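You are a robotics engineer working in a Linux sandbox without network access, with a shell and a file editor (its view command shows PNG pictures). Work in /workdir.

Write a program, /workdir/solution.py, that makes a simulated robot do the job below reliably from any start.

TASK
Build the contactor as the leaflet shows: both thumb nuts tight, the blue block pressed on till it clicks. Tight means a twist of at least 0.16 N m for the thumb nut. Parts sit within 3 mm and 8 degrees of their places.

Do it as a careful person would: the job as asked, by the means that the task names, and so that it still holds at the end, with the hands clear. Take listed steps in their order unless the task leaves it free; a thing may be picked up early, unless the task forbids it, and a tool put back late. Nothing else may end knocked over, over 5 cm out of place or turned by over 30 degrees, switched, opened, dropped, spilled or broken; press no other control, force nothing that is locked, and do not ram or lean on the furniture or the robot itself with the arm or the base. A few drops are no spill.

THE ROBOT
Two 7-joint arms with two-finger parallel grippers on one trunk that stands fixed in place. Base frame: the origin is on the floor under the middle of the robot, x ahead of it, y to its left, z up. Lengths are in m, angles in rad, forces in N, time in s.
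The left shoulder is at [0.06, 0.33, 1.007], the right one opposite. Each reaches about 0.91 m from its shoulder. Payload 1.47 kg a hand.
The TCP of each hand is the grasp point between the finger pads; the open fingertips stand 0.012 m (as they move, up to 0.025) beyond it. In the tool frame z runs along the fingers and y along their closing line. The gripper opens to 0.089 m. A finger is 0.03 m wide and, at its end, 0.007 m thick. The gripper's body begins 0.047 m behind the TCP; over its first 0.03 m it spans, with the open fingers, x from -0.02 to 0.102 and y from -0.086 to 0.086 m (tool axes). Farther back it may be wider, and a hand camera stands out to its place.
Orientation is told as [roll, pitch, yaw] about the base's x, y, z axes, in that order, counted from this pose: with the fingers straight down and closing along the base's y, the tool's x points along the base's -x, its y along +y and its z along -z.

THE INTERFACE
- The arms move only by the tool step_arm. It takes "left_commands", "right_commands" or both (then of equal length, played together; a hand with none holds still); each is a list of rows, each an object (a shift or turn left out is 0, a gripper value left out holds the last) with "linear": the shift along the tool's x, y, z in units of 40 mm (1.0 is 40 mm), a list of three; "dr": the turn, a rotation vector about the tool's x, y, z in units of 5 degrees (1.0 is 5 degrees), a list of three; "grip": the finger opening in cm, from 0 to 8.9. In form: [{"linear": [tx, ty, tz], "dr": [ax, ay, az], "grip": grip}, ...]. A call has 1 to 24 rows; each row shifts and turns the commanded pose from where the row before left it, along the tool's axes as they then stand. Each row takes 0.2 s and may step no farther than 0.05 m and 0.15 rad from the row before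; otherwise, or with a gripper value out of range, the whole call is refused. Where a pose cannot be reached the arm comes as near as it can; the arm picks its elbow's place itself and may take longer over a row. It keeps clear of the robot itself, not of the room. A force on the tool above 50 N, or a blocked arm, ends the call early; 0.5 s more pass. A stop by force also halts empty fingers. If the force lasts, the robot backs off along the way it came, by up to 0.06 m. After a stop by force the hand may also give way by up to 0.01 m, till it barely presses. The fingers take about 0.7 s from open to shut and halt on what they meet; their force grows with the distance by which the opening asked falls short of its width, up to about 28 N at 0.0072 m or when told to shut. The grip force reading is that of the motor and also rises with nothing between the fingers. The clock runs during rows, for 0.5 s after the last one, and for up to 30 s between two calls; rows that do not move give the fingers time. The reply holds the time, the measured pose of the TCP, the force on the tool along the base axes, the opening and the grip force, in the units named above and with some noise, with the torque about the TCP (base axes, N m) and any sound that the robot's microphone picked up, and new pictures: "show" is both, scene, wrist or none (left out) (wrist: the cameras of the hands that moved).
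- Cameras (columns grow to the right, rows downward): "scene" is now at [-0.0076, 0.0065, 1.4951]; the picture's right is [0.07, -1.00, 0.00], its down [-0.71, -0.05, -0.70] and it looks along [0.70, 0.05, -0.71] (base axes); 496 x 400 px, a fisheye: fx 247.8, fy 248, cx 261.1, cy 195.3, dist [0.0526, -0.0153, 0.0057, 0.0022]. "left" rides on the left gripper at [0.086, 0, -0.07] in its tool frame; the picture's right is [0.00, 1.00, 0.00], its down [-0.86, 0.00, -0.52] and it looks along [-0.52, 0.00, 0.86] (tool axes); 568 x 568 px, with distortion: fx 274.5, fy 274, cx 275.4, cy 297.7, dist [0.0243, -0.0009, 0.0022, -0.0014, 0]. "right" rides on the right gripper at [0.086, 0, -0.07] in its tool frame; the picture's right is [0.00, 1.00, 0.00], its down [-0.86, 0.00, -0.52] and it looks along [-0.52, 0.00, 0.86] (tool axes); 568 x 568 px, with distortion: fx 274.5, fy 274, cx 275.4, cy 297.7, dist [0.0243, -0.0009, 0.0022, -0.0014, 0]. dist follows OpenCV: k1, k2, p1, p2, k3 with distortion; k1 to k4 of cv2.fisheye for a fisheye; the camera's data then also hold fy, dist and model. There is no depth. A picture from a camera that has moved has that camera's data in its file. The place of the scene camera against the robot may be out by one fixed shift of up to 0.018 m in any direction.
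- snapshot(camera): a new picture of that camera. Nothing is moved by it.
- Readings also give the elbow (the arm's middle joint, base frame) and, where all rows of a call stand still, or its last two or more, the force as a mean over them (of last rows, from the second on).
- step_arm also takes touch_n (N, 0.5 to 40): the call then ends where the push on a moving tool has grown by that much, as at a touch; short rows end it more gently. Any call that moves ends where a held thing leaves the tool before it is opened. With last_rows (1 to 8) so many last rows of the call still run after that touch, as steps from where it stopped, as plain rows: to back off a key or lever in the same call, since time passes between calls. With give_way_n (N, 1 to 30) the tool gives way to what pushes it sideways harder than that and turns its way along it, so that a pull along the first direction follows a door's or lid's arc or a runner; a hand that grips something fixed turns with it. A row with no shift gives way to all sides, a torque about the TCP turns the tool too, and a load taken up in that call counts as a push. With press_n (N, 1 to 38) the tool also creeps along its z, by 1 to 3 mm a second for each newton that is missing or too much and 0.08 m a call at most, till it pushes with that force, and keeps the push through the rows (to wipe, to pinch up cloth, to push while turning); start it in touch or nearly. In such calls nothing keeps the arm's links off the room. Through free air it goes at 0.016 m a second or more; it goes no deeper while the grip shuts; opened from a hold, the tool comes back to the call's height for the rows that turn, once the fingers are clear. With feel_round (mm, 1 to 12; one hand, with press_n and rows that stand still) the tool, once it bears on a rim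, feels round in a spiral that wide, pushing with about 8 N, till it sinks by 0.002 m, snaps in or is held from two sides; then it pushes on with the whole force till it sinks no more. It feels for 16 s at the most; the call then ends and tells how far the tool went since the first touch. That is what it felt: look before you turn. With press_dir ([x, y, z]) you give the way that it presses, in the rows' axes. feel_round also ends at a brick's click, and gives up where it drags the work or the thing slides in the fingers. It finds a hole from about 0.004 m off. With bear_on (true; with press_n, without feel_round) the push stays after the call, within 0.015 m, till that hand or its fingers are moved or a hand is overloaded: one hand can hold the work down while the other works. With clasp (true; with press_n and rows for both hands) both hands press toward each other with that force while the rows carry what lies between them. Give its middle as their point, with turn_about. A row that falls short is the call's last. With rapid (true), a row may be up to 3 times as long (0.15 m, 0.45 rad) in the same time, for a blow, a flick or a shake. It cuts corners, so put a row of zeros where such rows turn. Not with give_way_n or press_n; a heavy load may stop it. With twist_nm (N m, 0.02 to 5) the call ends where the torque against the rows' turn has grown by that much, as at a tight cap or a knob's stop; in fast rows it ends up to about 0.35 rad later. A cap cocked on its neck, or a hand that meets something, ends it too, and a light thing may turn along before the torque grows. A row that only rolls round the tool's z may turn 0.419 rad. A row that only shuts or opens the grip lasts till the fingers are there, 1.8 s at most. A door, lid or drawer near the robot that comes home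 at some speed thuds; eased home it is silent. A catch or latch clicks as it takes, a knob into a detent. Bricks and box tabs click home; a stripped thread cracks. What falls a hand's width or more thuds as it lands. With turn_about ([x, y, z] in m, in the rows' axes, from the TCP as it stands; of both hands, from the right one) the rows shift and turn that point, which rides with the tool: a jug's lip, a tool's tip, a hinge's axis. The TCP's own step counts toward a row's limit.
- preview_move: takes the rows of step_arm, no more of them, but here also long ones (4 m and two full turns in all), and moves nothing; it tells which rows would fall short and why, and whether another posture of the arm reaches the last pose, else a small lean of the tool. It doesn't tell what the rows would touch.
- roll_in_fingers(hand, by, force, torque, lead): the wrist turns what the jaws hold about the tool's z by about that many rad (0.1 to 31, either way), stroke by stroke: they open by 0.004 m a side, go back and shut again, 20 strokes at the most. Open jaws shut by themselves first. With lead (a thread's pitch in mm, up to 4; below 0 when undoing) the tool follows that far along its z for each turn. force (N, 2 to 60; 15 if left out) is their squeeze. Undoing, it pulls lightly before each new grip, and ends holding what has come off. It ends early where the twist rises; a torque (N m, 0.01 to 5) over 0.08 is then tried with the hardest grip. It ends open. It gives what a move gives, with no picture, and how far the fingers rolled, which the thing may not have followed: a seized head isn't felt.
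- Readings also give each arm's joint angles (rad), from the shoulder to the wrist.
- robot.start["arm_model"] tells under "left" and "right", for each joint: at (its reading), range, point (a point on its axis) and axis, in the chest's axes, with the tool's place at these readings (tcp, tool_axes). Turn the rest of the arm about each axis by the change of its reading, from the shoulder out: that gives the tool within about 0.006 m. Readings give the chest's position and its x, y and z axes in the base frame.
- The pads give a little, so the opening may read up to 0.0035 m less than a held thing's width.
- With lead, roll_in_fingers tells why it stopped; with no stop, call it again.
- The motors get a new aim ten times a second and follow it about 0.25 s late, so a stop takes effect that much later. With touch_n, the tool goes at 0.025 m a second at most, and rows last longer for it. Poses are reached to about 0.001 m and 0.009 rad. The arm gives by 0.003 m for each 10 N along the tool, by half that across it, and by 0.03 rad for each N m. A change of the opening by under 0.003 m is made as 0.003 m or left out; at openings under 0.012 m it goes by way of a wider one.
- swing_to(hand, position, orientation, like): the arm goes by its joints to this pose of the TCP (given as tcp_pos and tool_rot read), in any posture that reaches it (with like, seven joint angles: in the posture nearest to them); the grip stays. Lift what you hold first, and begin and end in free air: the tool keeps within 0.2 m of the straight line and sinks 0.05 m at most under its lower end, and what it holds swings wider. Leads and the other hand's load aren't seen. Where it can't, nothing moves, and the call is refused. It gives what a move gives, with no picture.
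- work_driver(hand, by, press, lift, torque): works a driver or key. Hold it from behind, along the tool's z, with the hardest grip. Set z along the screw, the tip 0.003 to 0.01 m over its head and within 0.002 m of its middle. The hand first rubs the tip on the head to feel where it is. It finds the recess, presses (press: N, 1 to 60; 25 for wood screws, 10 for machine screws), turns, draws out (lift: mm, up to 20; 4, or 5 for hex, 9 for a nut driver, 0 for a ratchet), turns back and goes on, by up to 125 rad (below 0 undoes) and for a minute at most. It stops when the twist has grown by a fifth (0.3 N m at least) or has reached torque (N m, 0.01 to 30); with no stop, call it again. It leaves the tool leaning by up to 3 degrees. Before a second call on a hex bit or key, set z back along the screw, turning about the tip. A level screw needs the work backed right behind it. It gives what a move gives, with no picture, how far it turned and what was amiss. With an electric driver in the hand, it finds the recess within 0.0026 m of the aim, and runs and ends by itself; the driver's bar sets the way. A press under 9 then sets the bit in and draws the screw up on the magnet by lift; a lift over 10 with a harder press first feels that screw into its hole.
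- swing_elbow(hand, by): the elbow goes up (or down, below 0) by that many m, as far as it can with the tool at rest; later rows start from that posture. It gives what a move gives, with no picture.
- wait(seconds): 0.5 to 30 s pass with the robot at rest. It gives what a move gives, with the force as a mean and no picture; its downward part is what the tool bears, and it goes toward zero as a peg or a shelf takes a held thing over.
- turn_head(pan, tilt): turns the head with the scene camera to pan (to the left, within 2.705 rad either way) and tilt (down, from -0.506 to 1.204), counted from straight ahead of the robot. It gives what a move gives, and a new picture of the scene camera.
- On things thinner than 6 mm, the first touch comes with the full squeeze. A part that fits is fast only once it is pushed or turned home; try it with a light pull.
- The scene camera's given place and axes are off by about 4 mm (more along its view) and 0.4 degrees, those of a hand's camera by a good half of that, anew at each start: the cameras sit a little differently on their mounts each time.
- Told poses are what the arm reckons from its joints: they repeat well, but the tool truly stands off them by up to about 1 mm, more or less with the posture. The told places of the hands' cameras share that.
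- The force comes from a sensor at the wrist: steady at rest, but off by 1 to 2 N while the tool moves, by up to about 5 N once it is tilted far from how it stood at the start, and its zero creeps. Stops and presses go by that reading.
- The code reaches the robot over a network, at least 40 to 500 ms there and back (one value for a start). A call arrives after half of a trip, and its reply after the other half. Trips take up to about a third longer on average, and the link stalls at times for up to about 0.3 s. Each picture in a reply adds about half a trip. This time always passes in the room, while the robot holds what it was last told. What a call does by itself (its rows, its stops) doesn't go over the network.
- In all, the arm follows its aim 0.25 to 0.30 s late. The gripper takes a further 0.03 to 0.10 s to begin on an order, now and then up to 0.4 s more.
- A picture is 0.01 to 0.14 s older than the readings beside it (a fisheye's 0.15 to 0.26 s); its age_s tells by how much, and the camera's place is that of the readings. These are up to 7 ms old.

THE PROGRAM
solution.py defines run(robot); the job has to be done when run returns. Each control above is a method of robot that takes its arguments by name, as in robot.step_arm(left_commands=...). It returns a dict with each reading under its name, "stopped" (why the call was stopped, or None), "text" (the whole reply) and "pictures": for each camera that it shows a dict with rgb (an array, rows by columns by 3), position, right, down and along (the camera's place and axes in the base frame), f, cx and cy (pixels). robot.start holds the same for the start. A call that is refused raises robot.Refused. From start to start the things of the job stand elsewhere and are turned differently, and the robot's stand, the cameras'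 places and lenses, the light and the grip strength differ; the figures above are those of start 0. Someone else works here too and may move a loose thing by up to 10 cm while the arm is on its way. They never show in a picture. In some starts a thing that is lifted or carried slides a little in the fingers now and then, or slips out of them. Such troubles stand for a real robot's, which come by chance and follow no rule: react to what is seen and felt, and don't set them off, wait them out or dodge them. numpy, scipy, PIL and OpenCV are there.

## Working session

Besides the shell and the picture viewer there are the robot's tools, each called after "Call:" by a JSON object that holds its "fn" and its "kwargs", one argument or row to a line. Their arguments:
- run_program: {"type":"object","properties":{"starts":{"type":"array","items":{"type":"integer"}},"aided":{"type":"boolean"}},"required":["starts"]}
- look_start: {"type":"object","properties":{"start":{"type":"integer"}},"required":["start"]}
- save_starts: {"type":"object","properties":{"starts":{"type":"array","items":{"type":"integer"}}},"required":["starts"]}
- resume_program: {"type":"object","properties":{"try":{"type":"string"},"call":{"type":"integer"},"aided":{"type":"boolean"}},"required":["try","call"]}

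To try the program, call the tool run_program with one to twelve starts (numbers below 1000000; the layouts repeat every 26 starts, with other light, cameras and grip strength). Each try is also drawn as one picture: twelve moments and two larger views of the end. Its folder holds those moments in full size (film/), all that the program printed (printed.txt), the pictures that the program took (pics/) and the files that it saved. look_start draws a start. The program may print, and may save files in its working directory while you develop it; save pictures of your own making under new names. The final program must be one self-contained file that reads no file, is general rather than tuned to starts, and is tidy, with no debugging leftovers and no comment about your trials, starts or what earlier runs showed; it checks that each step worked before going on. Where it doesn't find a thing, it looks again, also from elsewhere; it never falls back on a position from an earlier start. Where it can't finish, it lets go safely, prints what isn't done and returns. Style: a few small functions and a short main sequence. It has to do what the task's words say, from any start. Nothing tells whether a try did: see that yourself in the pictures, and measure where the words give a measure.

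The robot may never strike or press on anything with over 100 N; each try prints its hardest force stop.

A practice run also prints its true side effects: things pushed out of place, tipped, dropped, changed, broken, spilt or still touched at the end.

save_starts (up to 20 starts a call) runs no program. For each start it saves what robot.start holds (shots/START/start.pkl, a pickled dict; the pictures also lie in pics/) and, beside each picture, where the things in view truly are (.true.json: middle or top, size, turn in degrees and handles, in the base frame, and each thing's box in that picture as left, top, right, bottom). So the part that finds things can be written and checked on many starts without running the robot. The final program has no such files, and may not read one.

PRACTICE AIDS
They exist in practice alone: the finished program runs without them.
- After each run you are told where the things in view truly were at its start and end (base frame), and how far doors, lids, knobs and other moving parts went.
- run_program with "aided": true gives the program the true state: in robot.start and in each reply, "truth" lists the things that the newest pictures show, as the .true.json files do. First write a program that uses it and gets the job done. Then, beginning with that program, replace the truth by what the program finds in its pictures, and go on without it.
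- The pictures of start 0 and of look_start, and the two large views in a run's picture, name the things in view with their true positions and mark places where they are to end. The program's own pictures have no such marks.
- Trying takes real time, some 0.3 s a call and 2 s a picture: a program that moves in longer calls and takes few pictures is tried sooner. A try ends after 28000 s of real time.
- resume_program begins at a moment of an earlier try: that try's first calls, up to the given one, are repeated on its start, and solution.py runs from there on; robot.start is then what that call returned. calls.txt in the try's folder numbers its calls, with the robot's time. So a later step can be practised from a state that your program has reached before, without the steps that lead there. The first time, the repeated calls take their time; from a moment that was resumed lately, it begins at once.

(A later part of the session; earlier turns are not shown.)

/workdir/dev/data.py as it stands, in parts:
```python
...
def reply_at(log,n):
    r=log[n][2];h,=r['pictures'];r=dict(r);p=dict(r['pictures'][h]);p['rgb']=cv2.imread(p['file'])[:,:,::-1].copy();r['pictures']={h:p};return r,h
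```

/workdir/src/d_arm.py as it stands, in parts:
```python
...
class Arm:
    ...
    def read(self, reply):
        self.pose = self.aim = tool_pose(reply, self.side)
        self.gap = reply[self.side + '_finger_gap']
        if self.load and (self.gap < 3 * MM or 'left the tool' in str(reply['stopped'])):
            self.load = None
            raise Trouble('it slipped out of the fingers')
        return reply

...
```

```bash
cd /workdir; cat dev/build.py dev/harness.py dev/m5.py dev/lg.py dev/pic.py dev/data.py dev/slides.py
```

```text
import sys,pickle,base64,glob
# usage: build.py devmain.py [try call]
src=''.join(open(f).read() for f in sorted(glob.glob('/workdir/src/*.py')))
res=None
if len(sys.argv)>2:
    log,st=pickle.load(open(f'/workdir/runs/{sys.argv[2]}/log.pkl','rb'));n=int(sys.argv[3]);res=(n,base64.b64encode(st[n][1]).decode());print(st[n][0])
open('/workdir/solution.py','w').write(src+open('/workdir/dev/harness.py').read()+f'\nRESUME={res!r}\n'+open(sys.argv[1]).read())

# ======== DEV HARNESS
import pickle, base64, sys, traceback, types, time
np.set_printoptions(precision=2, suppress=True, linewidth=200)
class Spy:
    def __init__(s, robot, n=0):
        s._r=robot; s.start=s.last=s.seen=robot.start; s.Refused=robot.Refused; s.n=n; s.log={}; s.hook=None
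    def __getattr__(s, name):
        if name.startswith('_'): raise AttributeError(name)
        f=getattr(s._r,name)
        def call(**kw):
            r=f(**kw); s.n+=1; s.last=r
            q=dict(r); q['pictures']={k:{a:b for a,b in v.items() if a!='rgb'} for k,v in r.get('pictures',{}).items()}
            if q['pictures']: s.seen=r
            s.log[s.n]=(name,kw,q)
            if r.get('stopped') and 'as much as was asked' not in r['stopped']: say('STOPPED',r['stopped'][:110])
            if r.get('heard'): say('HEARD',r['heard'])
            return r
        return call
    def __reduce__(s): return (int,())
def fig(T):
    e=Rotation.from_matrix(T[:3,:3]).as_euler('xyz',degrees=True); return np.r_[T[:3,3]*1000,e].round(1)+0
LINES=[]
def say(*a): LINES.append(' '.join(' '.join(map(str,(f'[{SPY.n}]',)+a)).split()).replace('[ ','['))
def truth(kind): return [(t['centre'],t['yaw'],t['tilt']) for t in SPY.seen.get('truth',[]) if t['name'].endswith(kind)]
def err(part):
    ts=sorted(truth(part.kind),key=lambda t:norm(t[0]-part.middle))
    if not ts: return ''
    return f"T{((ts[0][0]-part.middle)*1000).round(1)} {wrap(ts[0][1]-yaw_of(part.pose),SYMMETRY[part.kind]):.0f} {ts[0][2]}"
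def plain(o):
    if isinstance(o,Part): return ('Part',id(o),{k:v for k,v in o.__dict__.items() if k!='shape'})
    if isinstance(o,Arm): return ('Arm',id(o),{k:plain(v) for k,v in o.__dict__.items() if k!='robot'})
    if isinstance(o,Bench): return ('Bench',id(o),{k:plain(v) for k,v in o.__dict__.items()})
    if isinstance(o,list): return [plain(x) for x in o]
    return o
def unplain(o,memo={}):
    if isinstance(o,tuple) and o[0] in('Part','Arm','Bench'):
        if o[1] not in memo:
            p=memo[o[1]]=Part(o[2]['kind'],None) if o[0]=='Part' else Bench() if o[0]=='Bench' else Arm.__new__(Arm)
            p.__dict__.update({k:unplain(v) for k,v in o[2].items()})
            if o[0]=='Arm': p.robot=SPY
        return memo[o[1]]
    if isinstance(o,list): return [unplain(x) for x in o]
    return o
STATES={};WORLD=[]
def mark(tag):
    STATES[SPY.n]=(tag,pickle.dumps(plain(WORLD))); say('=====',tag,'t',SPY.last['time_s'])
def run(robot):
    global SPY
    SPY=Spy(robot,RESUME[0] if RESUME else 0)
    try:
        if RESUME: WORLD[:]=unplain(pickle.loads(base64.b64decode(RESUME[1])))
        devmain(SPY)
    except BaseException: say('CRASH',traceback.format_exc()[-700:])
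    pickle.dump((SPY.log,STATES),open('log.pkl','wb'))
    open('say.txt','w').write('\n'.join(LINES)+'\n')
    print('\n'.join([l[:150] for l in LINES if any(k in l for k in('TROUBLE','CRASH','DONE'))][-5:]))
def attempt(action,arm,bench,*a):
    for k in range(4):
        try:
            action(arm,bench,*a);arm.park();return
        except Trouble as t:
            say('TROUBLE',a[0].kind if a else 'base',t);mark('trouble')
            bench.loose=[p for p in bench.loose if p.kind!='base']
            if 'not found' in str(t): break
            try: withdraw(arm,bench)
            except Trouble as t: say('TROUBLE2',t);withdraw(arm,bench)
    say('TROUBLE GAVE UP');arm.park()
def devmain(robot):
    if not WORLD:
        WORLD[:]=L,R,bench=Arm(robot,'left'),Arm(robot,'right'),Bench()
        L.park();R.park();survey(L,bench);survey(R,bench)
    L,R,bench=WORLD
    if not bench.built: mark('base');attempt(place_base,R,bench)
    for step in STEPS[len(bench.built)-1:]:
        mark(step.kind);attempt(install,L if step.kind in KITS['left'] else R,bench,step)
    mark('end');say('DONE')
import sys,pickle,numpy as np
# usage: lg.py try a b [name substrings]
log,st=pickle.load(open(f'/workdir/runs/{sys.argv[1]}/log.pkl','rb'))
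for n in range(int(sys.argv[2]),int(sys.argv[3])+1):
    if n not in log: continue
    name,kw,r=log[n];h=kw.get('hand') or ('left' if 'left_commands' in kw else 'right')
    o={k:v for k,v in kw.items() if not k.endswith('commands') and k not in('hand','position','orientation','like')}
    tr=[(t['centre'],t['yaw'],t['tilt']) for t in r.get('truth',[]) if any(s in t['name'] for s in sys.argv[4:])]
    extra={k:v for k,v in r.items() if not k.startswith(('left','right','chest','head','time','truth','pictures','text')) and v}
    print(n,h[0],name[:5],len(kw.get(h+'_commands',[])),o or '',r[h+'_tcp_pos'],r[h+'_tool_rot'],r[h+'_finger_gap'],r[h+'_wrist_force'],*tr,extra or '')
import sys;sys.path.insert(0,'/workdir/dev')
from data import *
# usage: pic.py scale cols crop(x0,y0,x1,y1 or -) try:n,n,n ...
sc,cols=float(sys.argv[1]),int(sys.argv[2]);c=[0,0,568,568] if sys.argv[3]=='-' else list(map(int,sys.argv[3].split(',')))
ims=[]
for a in sys.argv[4:]:
    t,ns=a.split(':');log,st=runlog(t)
    for n in ns.split(','):
        r,h=reply_at(log,int(n));im=cv2.resize(r['pictures'][h]['rgb'][c[1]:c[3],c[0]:c[2],::-1],None,fx=sc,fy=sc,interpolation=cv2.INTER_CUBIC if sc>=1 else cv2.INTER_AREA)
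        cv2.putText(im,f'{t[4:]}:{n}',(3,14),0,.45,(0,255,255),1);ims.append(im)
while len(ims)%cols: ims.append(ims[0]*0)
cv2.imwrite('/workdir/pics/a.png',np.vstack([np.hstack(ims[i:i+cols]) for i in range(0,len(ims),cols)]))
import pickle,glob,sys
import numpy as np
NAMES={'contactor base':'base','buffer pad':'pad','magnet core':'core','contactor coil':'coil','return spring':'spring','armature carrier':'carrier','contactor housing':'housing','copper terminal':'terminal','contact bridge':'bridge','arc cover':'cover','thumb nut':'nut','auxiliary block':'block'}
def truths(replies):
    out=[]
    for r in replies:
        for t in r.get('truth',[]):
            k=NAMES.get(t['name'])
            if k is None: continue
            if not any(k==o[0] and np.hypot(o[1]-t['centre'][0],o[2]-t['centre'][1])<.004 for o in out):
                out.append((k,t['centre'][0],t['centre'][1],t['foot_top_z'][0],t['yaw']))
    return out
def load(s):
    st,L=pickle.load(open(f'runs/009_start{s}/log.pkl','rb'))
    return st,L,truths([r for h,r in L])
STARTS=(27,31,32,35,40,44,46,47)
LEFT=[('pad',.584,.196),('core',.659,.196),('coil',.599,.326),('spring',.684,.301),('spring',.684,.351),('carrier',.744,.231),('housing',.829,.292)]
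RIGHT=[('terminal',x,y) for y in(-.16,-.21,-.26) for x in(.574,.658)]+[('bridge',.73,y) for y in(-.16,-.21,-.26)]+[('cover',.825,-.27),('block',.735,-.35),('nut',.645,-.32),('nut',.645,-.38)]
def complete(TR):
    out=[t for t in TR if t[0]=='base'][:1]
    for lay,first,dy in((LEFT,[t for t in TR if t[0]=='pad'][0],90),(RIGHT,max([t for t in TR if t[0]=='terminal' and t[4]>0],key=lambda t:t[2]),-90)):
        a=np.radians(first[4]+dy)
        for k,x,y in lay:
            u,v=x-lay[0][1],y-lay[0][2]
            out.append((k,first[1]+u*np.cos(a)-v*np.sin(a),first[2]+u*np.sin(a)+v*np.cos(a),.748,np.degrees(a)+(90 if x==.574 else -90)))
    return out
_load=load
def load(s):
    st,L,TR=_load(s);return st,L,complete(TR)
import cv2,os
def runlog(t):
    log,st=pickle.load(open(f'/workdir/runs/{t}/log.pkl','rb'))
    files=sorted((f for f in glob.glob(f'/workdir/runs/{t}/pics/*.png') if not os.path.basename(f).startswith('000_')),key=lambda f:int(os.path.basename(f).split('_')[0]))
    want=[(n,h) for n,(a,k,r) in log.items() for h in r['pictures']]
    if len(want)!=len(files): print('pics',len(want),len(files))
    for (n,h),f in zip(want,files): log[n][2]['pictures'][h]['file']=f
    return log,st
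def reply_at(log,n):
    r=log[n][2];h,=r['pictures'];r=dict(r);p=dict(r['pictures'][h]);p['rgb']=cv2.imread(p['file'])[:,:,::-1].copy();r['pictures']={h:p};return r,h
import sys,pickle,numpy as np
from scipy.spatial.transform import Rotation as R
np.set_printoptions(precision=1,suppress=True)
# in-hand motion of the held thing, from the truth
for t in sys.argv[1:]:
    log,st=pickle.load(open(f'/workdir/runs/{t}/log.pkl','rb'));cur=None;cnt=0;out=[]
    for n,(name,kw,r) in log.items():
        h=kw.get('hand') or ('left' if 'left_commands' in kw else 'right');rows=kw.get(h+'_commands',[{}])
        p=np.array(r[h+'_tcp_pos']);Q=R.from_euler('xyz',r[h+'_tool_rot'])
        if 'grip' in rows[0] or name!='step_arm':
            cur=None
            if rows[0].get('grip')==0 and r.get('truth'):
                o=min(r['truth'],key=lambda o:np.linalg.norm(o['centre']-p+[0,0,.03]));cur=[o['name'],Q.inv().apply(o['centre']-p)*1000,o['tilt'],r['time_s'],r['time_s']];cnt+=1
            continue
        if not cur: continue
        os=[o for o in r.get('truth',[]) if o['name']==cur[0]]
        if not os: continue
        o=min(os,key=lambda o:np.linalg.norm(o['centre']-p));rel=Q.inv().apply(o['centre']-p)*1000
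        lost='left the' in str(r['stopped']) or r[h+'_finger_gap']<.003
        if lost: out.append(f"[{n}] {cur[0][-6:]} LOST t{cur[4]-cur[3]:.0f}-{r['time_s']-cur[3]:.0f} tcp{(p*1000)} -> {o['centre']} yaw {o['yaw']} tilt {o['tilt']}");cur=None;continue
        d=np.linalg.norm(rel-cur[1])
        if 2<d<40 or (d<40 and abs(o['tilt']-cur[2])>2): out.append(f"[{n}] {cur[0][-6:]} t{cur[4]-cur[3]:.0f}-{r['time_s']-cur[3]:.0f} d{rel-cur[1]} tilt {o['tilt']} z{p[2]}");cur[1:3]=rel,o['tilt']
        cur[4]=r['time_s']
    print(t,cnt,'grips');print('\n'.join('   '+o for o in out)) if out else 0
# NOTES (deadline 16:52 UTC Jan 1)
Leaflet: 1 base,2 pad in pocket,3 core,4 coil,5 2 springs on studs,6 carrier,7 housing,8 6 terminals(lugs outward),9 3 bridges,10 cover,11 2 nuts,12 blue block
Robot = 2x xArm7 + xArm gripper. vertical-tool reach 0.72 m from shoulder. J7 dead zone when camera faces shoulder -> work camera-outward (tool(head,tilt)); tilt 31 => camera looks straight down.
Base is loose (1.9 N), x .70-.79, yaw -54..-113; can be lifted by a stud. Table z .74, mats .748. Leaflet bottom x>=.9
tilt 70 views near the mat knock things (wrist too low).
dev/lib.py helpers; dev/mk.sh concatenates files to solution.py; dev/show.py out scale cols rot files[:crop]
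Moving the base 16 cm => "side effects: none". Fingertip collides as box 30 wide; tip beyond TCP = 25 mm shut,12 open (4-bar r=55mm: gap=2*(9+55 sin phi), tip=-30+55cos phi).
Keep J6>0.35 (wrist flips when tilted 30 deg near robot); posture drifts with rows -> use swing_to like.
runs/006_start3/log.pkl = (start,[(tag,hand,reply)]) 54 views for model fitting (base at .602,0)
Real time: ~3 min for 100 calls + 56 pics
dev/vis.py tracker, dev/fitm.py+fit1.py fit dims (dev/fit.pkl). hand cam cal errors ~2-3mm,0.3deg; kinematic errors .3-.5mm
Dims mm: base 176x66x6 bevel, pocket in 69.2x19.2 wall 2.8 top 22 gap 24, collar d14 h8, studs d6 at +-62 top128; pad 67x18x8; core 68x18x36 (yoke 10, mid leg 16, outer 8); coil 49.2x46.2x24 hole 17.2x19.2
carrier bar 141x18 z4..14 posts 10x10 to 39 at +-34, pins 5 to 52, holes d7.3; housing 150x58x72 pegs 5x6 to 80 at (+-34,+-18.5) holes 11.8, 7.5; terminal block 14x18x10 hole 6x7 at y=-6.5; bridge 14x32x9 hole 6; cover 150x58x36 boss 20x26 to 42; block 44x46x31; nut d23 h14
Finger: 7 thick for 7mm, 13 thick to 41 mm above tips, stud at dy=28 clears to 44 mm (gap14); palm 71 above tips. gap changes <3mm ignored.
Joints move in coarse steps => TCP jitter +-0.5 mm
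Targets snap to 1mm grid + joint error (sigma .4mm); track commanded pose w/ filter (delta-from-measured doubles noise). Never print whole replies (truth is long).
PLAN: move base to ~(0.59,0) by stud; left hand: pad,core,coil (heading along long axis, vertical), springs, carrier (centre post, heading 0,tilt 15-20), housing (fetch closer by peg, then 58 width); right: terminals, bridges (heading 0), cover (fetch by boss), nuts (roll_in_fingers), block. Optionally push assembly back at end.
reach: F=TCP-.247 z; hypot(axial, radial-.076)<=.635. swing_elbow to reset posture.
runs/009_start{27,31,32,35,40,44,46,47} (9 views per hand): survey+calib views log.pkl (aided truth)
```

```bash
cd /workdir; ls runs | tail -12; ls runs/017_start106; cat runs/017_start106/say.txt | cut -c1-190 | head -150
```

```text
016_start104
016_start105
016_start27
016_start3
017_start101
017_start106
017_start107
017_start108
017_start109
017_start110
017_start27
017_start3
calls.txt
film
film.png
log.pkl
pics
printed.txt
say.txt
solution.py
[8] gather housing 1 [0.79 0.78]
[8] gather carrier 1 [0.79 0.75 0.17]
[8] gather coil 1 [0.92 0.84 0.26]
[8] gather pad 1 [0.79 0.73]
[8] gather core 1 [0.82 0.67 0.31]
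[8] gather spring 1 [0.62 0.36 0.26 0.25 0.21]
[17] mount [1.4 1.7 -2.1 -0.2 0. 0.2] 5 0.8330503678551217
[23] gather cover 1 [0.59 0.55 0.4 ]
[23] gather block 1 [0.81 0.76]
[23] gather bridge 3 [0.89 0.87 0.85 0.83 0.82 0.78]
[23] gather terminal 6 [0.82 0.79 0.78 0.78 0.77 0.77 0.77 0.76 0.76 0.75 0.74 0.71]
[23] gather nut 2 [0.73 0.69 0.61]
[32] mount [0. 2.2 4.5 0.1 0. 0. ] 13 0.8945652173913043
[34] ===== base t 77.2
[39] gather base 1 [0.83]
[39] found [718.8 -10.2 740. 0. 0. 116.9] T[-0.8 1.2 0.5] 0 0
[39] hold 0.006 [26.87 12. 0. ]
[42] locate base [718.9 -10.4 740. 0. 0. -63.1] by [0.2 0. 0. 0.1] [0.88] [0.91] T[-0.9 1.4 0.5] 0 0
[44] locate base [718.8 -10.2 740.5 0. 0. -63.1] by [-0.1 0. 0.5 0. ] [0.86, 0.87] [0.89 0.86 0.7 0.87 0.88 0.59] T[-0.8 1.2 -0. ] 0 0
[46] gripped 0.0059 [27.02 11.8 -0.11]
[56] locate base [616.3 8.3 740.4 0. 0. -90.1] by [-0.3 1.3 0.4 -0.1] [0.87, 0.87] [0.9 0.86 0.59 0.87 0.33 0.87] T[-0.3 0.7 0.1] 0 0
[58] ===== pad t 117.7
[58] hold 0.018000000000000002 [100.13 0. 0. ]
[61] locate pad [610.9 176.5 748. 0. 0. -79.7] by [-0.4 -0.1 0. 0.2] [1.0] [1.03] T[0.1 1.5 0.5] 1 0
[63] locate pad [610.9 176.3 747.8 0. 0. -79.7] by [0.2 -0.1 -0.2 0. ] [1.0, 0.91] [0.98] T[0.1 1.7 0.7] 1 0
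[65] gripped 0.0181 [100.13 -0.11 0.11]
[69] slid [-0.2 -0.1 -0.1 0. 0.1 -0.1] [0.89 0.8 0.32 0.34 0.35 0.19 0.15] 0.0181 T[-0.3 2. 0.6] 0 0
[69] locate base [615. 8.5 740.4 0. 0. -90.4] by [-0.2 -1.3 0. -0.3] [0.84] [0.87 0.56 0.71 0.4 0.84 0.84] T[1. 0.5 0.1] 0 0
[72] slid [0. -0.1 0. 0. 0. 0. ] [1.1 0.9 0.93 0.93 0.67 0. 0. ] 0.0181 T[0.3 2. 1.4] 0 0
[72] locate base [614.9 8.4 740.5 0. 0. -90.3] by [0.1 -0.1 0.2 0.1] [0.63, 0.71] [0.69 0.42 0.55 0.27 0.31 0.66] T[1.1 0.6 -0. ] 0 0
[74] peck 0 [0.7 0.8 -1.8 0. 0. -0.1]
[80] locate base [615.8 7.6 739.8 0. 0. -90.2] by [0.8 0.9 -0.7 0. ] [0.81, 0.82] [0.85 0.52 0.82 0.74 0.43 0.82] T[0.2 1.4 0.7] 0 0
[80] locate pad [616.2 7.7 745.1 0. 0. -90.1] by [0. 0.4 -0.7 0.2] [1.0, 0.97] [1.01] T[-0.2 1.3 1.4] 0 0
[80] seated True [0. 0.4 -0.7 0. 0. 0.2]
[82] ===== core t 166.1
[82] hold 0.018000000000000002 [100.33 0. 0. ]
[85] locate core [684. 190. 748.2 0. 0. -78.9] by [-0.7 -0.8 0. 0.7] [0.76] [0.76 0.7 0.68 0.76 0.76 0.73] T[1. 1. -0.1] -0 0
[87] locate core [684.7 190.1 748.9 0. 0. -79.9] by [0. 0.7 0.6 -1. ] [0.72, 0.76] [0.77 0.66 0.62 0.74 0.58 0.72] T[0.3 0.9 -0.8] 1 0
[89] gripped 0.0181 [99.79 -0.11 0. ]
[93] slid [0.2 -0.1 -0.1 -0.1 0. 0.2] [0.89 0.62 0.54 0.39 0.34 0.31 0.38] 0.0181 T[-0. 0.3 -1. ] 0 0
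[93] locate base [615.2 8.2 739.8 0. 0. -90.5] by [-0.6 -0.6 0. -0.3] [0.82] [0.78 0.82 0.7 0.45 0.7 0.75] T[0.8 0.8 0.7] 1 0
[96] slid [-0.1 -0.2 0. 0. -0.1 -0.3] [0.91 0.69 0.64 0.57 0.61 0.47 0.5 ] 0.0181 T[0.1 0.5 -0.4] 1 0
[96] locate base [615.2 8.3 740.3 0. 0. -90.4] by [0. 0. 0.5 0.1] [0.64, 0.74] [0.71 0.4 0.5 0.34 0.47 0.68] T[0.8 0.7 0.2] 0 0
[98] peck 0 [0.7 1.1 8.8 -0.1 -0.1 -0.3]
[101] peck 1 [0. 0.4 0.7 -0.1 0.4 0.3]
[107] locate base [615.6 7.7 740.3 0. 0. -90.2] by [0.6 0.4 0. 0.3] [0.77, 0.76] [0.8 0.49 0.76 0.72 0.33 0.77] T[0.4 1.3 0.2] 0 0
[107] locate core [616. 7.3 752.9 0. 0. -90.2] by [0.4 0.4 -1.4 0. ] [0.79, 0.73] [0.79 0.5 0.44 0.78 0.48 0.76] T[0. 1.7 1.2] 0 0
[107] seated True [0.4 0.4 -1.4 0. 0. 0. ]
[109] ===== coil t 220.0
[109] hold 0.046 [100.29 -0. 0. ]
[112] locate coil [602.4 306.9 748. 0. 0. -79.6] by [-0.1 0. 0. 0.1] [1.0] [1.03] T[-0.4 1.1 0.1] 1 0
[114] locate coil [602.3 307. 748.2 0. 0. -79.6] by [0. 0. 0.2 0. ] [1.0, 0.97] [1.02] T[-0.3 1. -0.1] 1 0
[116] gripped 0.0455 [100.3 -0. 0. ]
[121] slid [-0.4 0.4 0. 0. -0.1 0. ] [1.08 0.4 0.18 0.18 0.15 0.2 0.31] 0.0455 T[0.9 1.4 -0. ] 0 0
[121] locate base [615.3 8.3 740.3 0. 0. -90.4] by [-0.6 -0.2 0. -0.2] [0.65] [0.68 0.65 0.59 0.38 0.65 0.65] T[0.7 0.7 0.2] 0 0
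[124] slid [-0.3 0.2 0.1 0. -0.1 -0.1] [1.07 0.42 0.18 0.17 0.26 0.26 0.31] 0.0455 T[0.6 1.3 -0.4] 0 0
[124] locate base [615.3 8.3 740.5 0. 0. -90.3] by [0. 0. 0.2 0. ] [0.53, 0.74] [0.66 0.33 0.51 0.27 0.34 0.63] T[0.7 0.7 -0. ] 0 0
[127] peck 0 [0.4 -0.3 0.7 -0.3 -0.1 0. ]
[133] locate base [615.7 7.7 740. 0. 0. -90.2] by [0.6 0.4 -0.5 0.2] [0.76, 0.77] [0.79 0.44 0.76 0.7 0.38 0.76] T[0.3 1.3 0.5] 0 0
[133] locate coil [615.8 7.9 765.6 0. 0. -90.5] by [-0.2 0.2 1.6 -0.3] [1.0, 1.0] [1.03] T[0.2 1.1 -0.5] 0 0
[133] seated True [-0.2 0.2 1.6 0. 0. -0.3]
[135] ===== spring t 273.7
[135] hold 0.013000000000000001 [0.61 -0. 0. ]
[138] locate spring [684.2 345.4 748. 0. 0. -89.4] by [-0.8 3.7 0. 0. ] [0.5] [0.44 0.47 0.34 0.5 0.22 0.41] T[-3.2 2.6 0. ] 0 0
[140] locate spring [684. 346.3 747.7 0. 0. -89.5] by [-0.9 -0.2 -0.3 -0.1] [0.4, 0.42] [0.44 0.39 0.16 0.39 0.42 0.37] T[-3. 1.7 0.3] -0 0
[140] TROUBLE spring it is no longer where it was
[140] ===== trouble t 281.0
[148] gather spring 1 [0.6 0.24]
[148] found [678.3 343.1 748. 0. 0. 1.2] T[2.7 4.9 0. ] -0 0
[148] hold 0.013000000000000001 [1.21 -0. 0. ]
[151] locate spring [681.4 345.4 748. 0. 0. -88.8] by [-2.2 3.1 0. 0. ] [0.41] [0.31 0.25 0.31 0.41 0.25 0.28] T[-0.4 2.6 0. ] -0 0
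[151] TROUBLE spring it is no longer where it was
[151] ===== trouble t 295.5
[158] gather spring 1 [0.6 0.28]
[158] found [679.9 344.8 748. 0. 0. 1.1] T[1.1 3.2 0. ] -0 0
[158] hold 0.013000000000000001 [1.07 -0. 0. ]
[161] locate spring [682.4 346.8 748. 0. 0. -88.9] by [-1.9 2.6 0. 0. ] [0.53] [0.53 0.53 0.5 0.53 0.25 0.5 ] T[-1.4 1.2 0. ] -0 0
[163] locate spring [682.2 346.9 746.4 0. 0. -89. ] by [-0.2 -0.2 -1.6 -0.1] [0.66, 0.49] [0.57 0.43 0.21 0.48 0.46 0.54] T[-1.2 1.1 1.6] 0 0
[165] gripped 0.0129 [1.12 0.11 0.17]
[170] slid [0. 0. 0. 0. 0. 0.] [] 0.0129 T[-0.6 0.5 1.5] -0 0
[170] locate base [615.7 8. 740. 0. 0. -90.2] by [-0.2 0.1 0. 0. ] [0.72] [0.75 0.71 0.61 0.72 0.71 0.72] T[0.3 1. 0.5] 0 0
[172] slid [0. 0. 0. 0. 0. 0.] [] 0.0129 T[-0.2 0.4 1.6] 0 1
[172] locate base [615.9 8.1 740.7 0. 0. -90.2] by [-0.1 0.1 0.7 -0.1] [0.71, 0.71] [0.74 0.69 0.63 0.71 0.71 0.71] T[0.1 0.9 -0.2] 0 0
[178] peck 0 [-0.2 -0.1 -1.5 0. 0.1 -0.1]
[184] locate base [615.9 8.2 740.7 0. 0. -90.2] by [-0.1 0. -0.1 0. ] [0.79, 0.83] [0.84 0.79 0.55 0.4 0.8 0.81] T[0.1 0.8 -0.2] 0 0
[184] locate spring [615.1 68.5 747.5 0. 0. -90.2] by [1.7 -1. -1.2 0. ] [0.59, 0.3] [0.48 0.38 0.47 0.38 0.52 0.45] T[0.9 1.5 6.5] 0 0
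[184] seated False [0. 0. 0. 0. 0. 0.]
[184] TROUBLE spring it does not sit in its place
[184] ===== trouble t 358.4
[191] gather spring 1 [0.53]
[191] found [687.9 296.8 748. 0. 0. -1.2] T[2.1 2.2 0. ] 0 0
[191] hold 0.013000000000000001 [-1.15 0. 0. ]
[194] locate spring [691.4 297.5 748. 0. 0. -91.2] by [-0.8 3.5 0. 0. ] [0.54] [0.39 0.53 0.42 0.54 0.3 0.36] T[-1.4 1.5 0. ] 0 0
[196] locate spring [690.5 297.4 745.5 0. 0. -90.9] by [0.1 -0.9 -2.5 0.3] [0.5, 0.44] [0.49 0.36 0.23 0.36 0.46 0.43] T[-0.5 1.6 2.5] -0 0
[196] TROUBLE spring it is no longer where it was
[196] ===== trouble t 376.0
[199] TROUBLE GAVE UP
[201] ===== spring t 382.3
[206] gather spring 0 [0.3]
[206] truth [([0.616, 0.07, 0.776], -68.0, 0), ([0.69, 0.299, 0.77], -79.0, 0)]
[208] gather spring 1 [0.46]
[208] found [690.4 296.4 748. 0. 0. -0.1] T[-0.4 2.6 0. ] 0 0
[208] hold 0.013000000000000001 [-0.09 0. -0. ]
[211] locate spring [691.6 297.6 748. 0. 0. -90.1] by [-1.2 1.2 0. 0. ] [0.56] [0.56 0.56 0.34 0.47 0.31 0.53] T[-1.6 1.4 0. ] 0 0
[213] locate spring [690.2 297.6 738.7 0. 0. -89.9] by [0. -1.4 -9.3 0.2] [0.66, 0.6] [0.57 0.42 0.22 0.5 0.5 0.62] T[-0.2 1.4 9.3] -0 0
[215] gripped 0.0129 [-0.21 -0.11 -0.11]
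[220] slid [0. 0. 0. 0. 0. 0.] [] 0.0129 T[-0.1 1.3 9.4] 0 0
[220] locate base [616.1 7.6 740.7 0. 0. -90.1] by [0.6 0.2 0. 0.1] [0.63] [0.66 0.35 0.65 0.53 0.57 0.63] T[-0.1 1.4 -0.2] 0 0
[222] slid [0. 0. 0. 0. 0. 0.] [] 0.0129 T[0.2 1.6 10. ] 0 0
[222] locate base [616. 7.5 740. 0. 0. -90.1] by [0.1 -0.1 -0.7 0. ] [0.69, 0.65] [0.7 0.59 0.67 0.52 0.49 0.67] T[-0. 1.5 0.5] 0 0
[228] peck 0 [0.3 0.2 -1.7 0. 0.1 0. ]
[234] locate base [615.7 7.1 740.2 0. 0. -90.2] by [0.4 -0.3 0.3 -0.1] [0.67, 0.7] [0.71 0.48 0.65 0.41 0.52 0.68] T[0.3 1.9 0.3] 0 0
[234] locate spring [616.6 -54.3 747.8 0. 0. -90.3] by [-0.6 1.1 -0.4 -0.1] [0.49, 0.61] [0.55 0.53 0.52 0.55 0.54 0.52] T[-0.6 1.3 6.2] 0 0
[234] seated True [-0.6 1.1 -0.4 0. 0. -0.1]
[236] ===== carrier t 451.7
[236] hold 0.01 [10.31 4. -0. ]
[239] locate carrier [762.1 239.2 747.6 0. 0. -79.6] by [-0.1 -0.3 0. 0. ] [0.68] [0.71 0.35 0.38 0.39 0.62 0.68] T[-0.1 1.8 0.9] 1 0
[241] locate carrier [762. 239.5 747.4 0. 0. -79.6] by [-0.3 -0.1 -0.2 0. ] [0.65, 0.87] [0.82 0.34 0.35 0.38 0.79 0.42] T[0. 1.5 1.1] 1 0
[243] gripped 0.01 [10.29 4.13 0. ]
[248] slid [0. 0.6 0.6 -0.1 0. -0.1] [1.05 0.48 0.43 0.4 0.36 0.31 0.28] 0.01 T[0.5 1.6 1.2] 0 0
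[248] locate base [615.8 7.6 740.2 0. 0. -90. ] by [-0.5 0.1 0. 0.2] [0.71] [0.74 0.74 0.68 0.7 0.68 0.71] T[0.2 1.4 0.3] -0 0
[250] slid [-0.1 0.1 0.1 -0.1 0. -0.1] [1.05 0.48 0.42 0.38 0.34 0.29 0.25] 0.01 T[-0. 1.9 0.9] 0 0
[250] locate base [616. 7.7 740.4 0. 0. -90.2] by [-0.1 0.2 0.2 -0.3] [0.76, 0.74] [0.78 0.74 0.66 0.74 0.69 0.75] T[0. 1.3 0.1] 0 0
[252] peck 0 [0. 0.5 70.3 0.2 -0.1 0. ]
[255] peck 1 [-0.3 -0.4 55.9 -0.4 0.2 0.6]
[258] peck 1 [-0.1 -0.5 55.7 -0.4 0.3 0.6]
[261] peck 2 [-0.3 -0.6 55.2 -0.5 0.8 -0.4]
[263] slid [0.1 0.5 0.2 -0.1 -0.1 -0.2] [1.01 0.54 0.45 0.36 0.35 0.32 0.27] 0.01 T[0.4 1.2 0.9] -0 1
[265] peck 3 [-0.3 0. 55.6 0.4 0.3 0.1]
[269] peck 4 [-0.1 -1.3 26.5 0.5 -0.3 0.1]
[272] peck 1 [-0.4 -1.7 25.5 -0.4 0.5 0.5]
[275] peck 2 [-0.2 -1.1 25.2 -0.3 0.5 -0.2]
[277] slid [-0.3 0.4 0.3 0.1 0. -0.3] [1.01 0.5 0.44 0.36 0.33 0.26 0.29] 0.01 T[0.4 1.4 1.2] -1 1
[280] peck 3 [-0.4 -1.1 0. 0.2 0.1 -0.2]
[286] locate base [615.3 7.7 740.2 0. 0. -90.3] by [0. -0.6 -0.2 0. ] [0.74, 0.86] [0.82 0.77 0.79 0.31 0.69 0.79] T[-0.3 1.3 0.3] 0 0
[286] locate carrier [615.4 8.1 793.5 0. 0. -90.8] by [-0.4 0.1 0.4 -0.5] [0.79, 0.75] [0.8 0.36 0.36 0.38 0.53 0.77] T[0.6 1.9 1. ] -0 0
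[286] seated True [-0.4 0.1 0.4 0. 0. -0.5]
[288] ===== housing t 538.2
[288] hold 0.005 [10.37 20. 0. ]
[288] via [770. 280. 748. 0. 0. -120.3]
[291] locate housing [835.2 313.7 747.8 0. 0. -79.7] by [0. 0. 0. -0.1] [0.78] [0.81 0.5 0.79 0.63 0.72 0.78] T[-0.2 2.3 0.7] 1 0
[293] locate housing [835. 313.5 747.9 0. 0. -79.7] by [0.1 -0.2 0. 0. ] [0.78, 0.81] [0.83 0.48 0.43 0.44 0.45 0.82] T[0. 2.5 0.6] 1 0
[295] gripped 0.0052 [10.29 20. 0.23]
[300] hold 0.058 [59.74 8. 0. ]
[304] locate housing [769.1 276.8 748. 0. 0. -121.8] by [3.2 0.8 0. -1.5] [0.19] [0.18 0.14 0.19 0.1 0.18 0.15] T[-23.1 16.2 0.5] -1 0
[304] TROUBLE housing it is no longer where it was
[304] ===== trouble t 564.2
[311] gather housing 1 [0.82]
[311] found [746.8 290.8 748. 0. 0. 57. ] T[-0.8 2.2 0.5] -0 0
[311] hold 0.058 [57. 0. -0.]
```

```bash
cd /workdir; python dev/slides.py 016_start3 016_start27 016_start101 017_start3 017_start27 017_start101 017_start108 017_start109 017_start110 2>&1 | cut -c1-200; nproc; free -g
```

```text
016_start3 8 grips
   [97] t core t8-14 d[ 0.4  0.4 -4.6] tilt 0 z0.8292
   [267] spring t2-8 d[-2.1  0.2 -3.2] tilt 7 z0.9343
   [320] spring t2-7 d[-1.8  0.3 -4.7] tilt 11 z0.9426
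016_start27 5 grips
   [93] t core LOST t2-5 tcp[635.7 152.5 827.7] -> [0.639, 0.165, 0.763] yaw -95.0 tilt 8
   [326] t core LOST t122-124 tcp[640.  188.7 927.8] -> [0.66, 0.159, 0.754] yaw -87.0 tilt 88
016_start101 7 grips
   [49] r base t3-8 d[-1.8  0.4 -9.1] tilt 1 z0.8659
   [147] spring t3-9 d[-3.8  1.1 -9.9] tilt 9 z0.9452
017_start3 11 grips
   [162] r coil t1-2 d[ -0.3  -0.8 -13.1] tilt 0 z0.787
017_start27 11 grips
   [668] spring t8-9 d[-0.4  0.9  2. ] tilt 0 z0.9366
017_start101 10 grips
   [116] r coil t3-9 d[-0.7 -0.4 -3.7] tilt 0 z0.9051
   [638] spring LOST t203-207 tcp[603.4 145.2 939. ] -> [0.618, 0.073, 0.776] yaw -95.0 tilt 0
017_start108 11 grips
017_start109 8 grips
   [238] spring t112-114 d[-0.2  0.7  1.9] tilt 1 z0.9138
017_start110 8 grips
   [155] spring t2-8 d[1.1 0.7 0.6] tilt 4 z0.8965
2
               total        used        free      shared  buff/cache   available
Mem:               3           0           3           0           0           3
Swap:              0           0           0
```

```bash
cd /workdir; python dev/pic.py 1 3 - 017_start106:138,140,170,172,183,184
```

```text
Traceback (most recent call last):
  File "/workdir/dev/pic.py", line 9, in <module>
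    r,h=reply_at(log,int(n));im=cv2.resize(r['pictures'][h]['rgb'][c[1]:c[3],c[0]:c[2],::-1],None,fx=sc,fy=sc,interpolation=cv2.INTER_CUBIC if sc>=1 else cv2.INTER_AREA)
        ~~~~~~~~^^^^^^^^^^^^
  File "/workdir/dev/data.py", line 39, in reply_at
    r=log[n][2];h,=r['pictures'];r=dict(r);p=dict(r['pictures'][h]);p['rgb']=cv2.imread(p['file'])[:,:,::-1].copy();r['pictures']={h:p};return r,h
                ^^
ValueError: not enough values to unpack (expected 1, got 0)
```

View /workdir/pics/a.png

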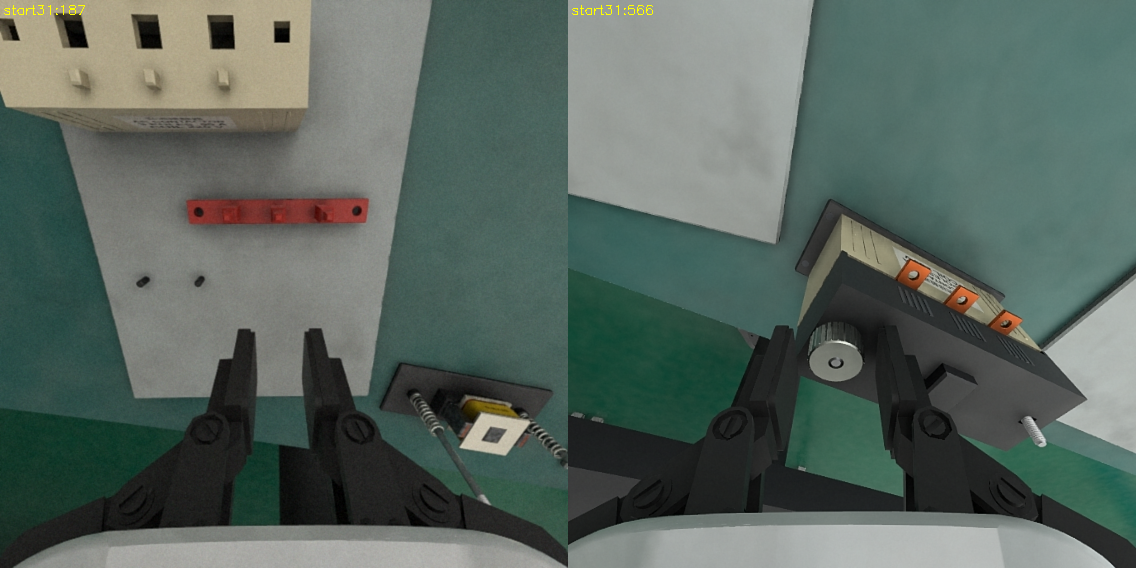

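View /workdir/runs/017_start106/film.png

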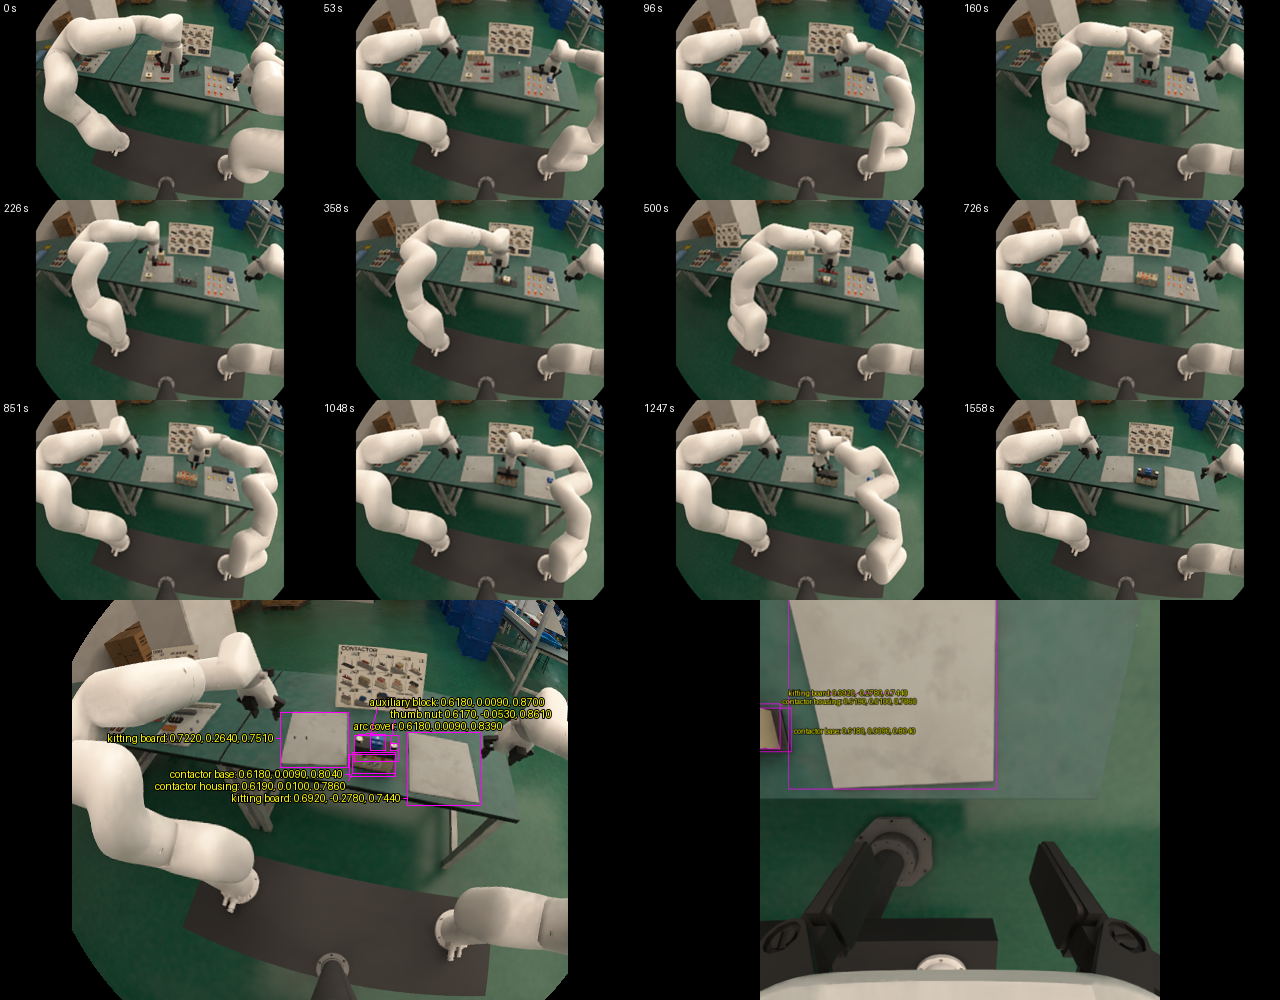

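```bash
cd /workdir; python - <<'E'
s=open('dev/pic.py').read()
s=s.replace("        r,h=reply_at(log,int(n));","        n=max(k for k in log if k<=int(n) and log[k][2]['pictures']);r,h=reply_at(log,n);")
s=s.replace("sc,cols=","os.path.exists('/workdir/pics/a.png') and os.remove('/workdir/pics/a.png')\nsc,cols=")
open('dev/pic.py','w').write(s)
E
python dev/pic.py 1.3 3 100,120,440,460 017_start106:138,140,170,172,183,184
```

```text
(no output)
```

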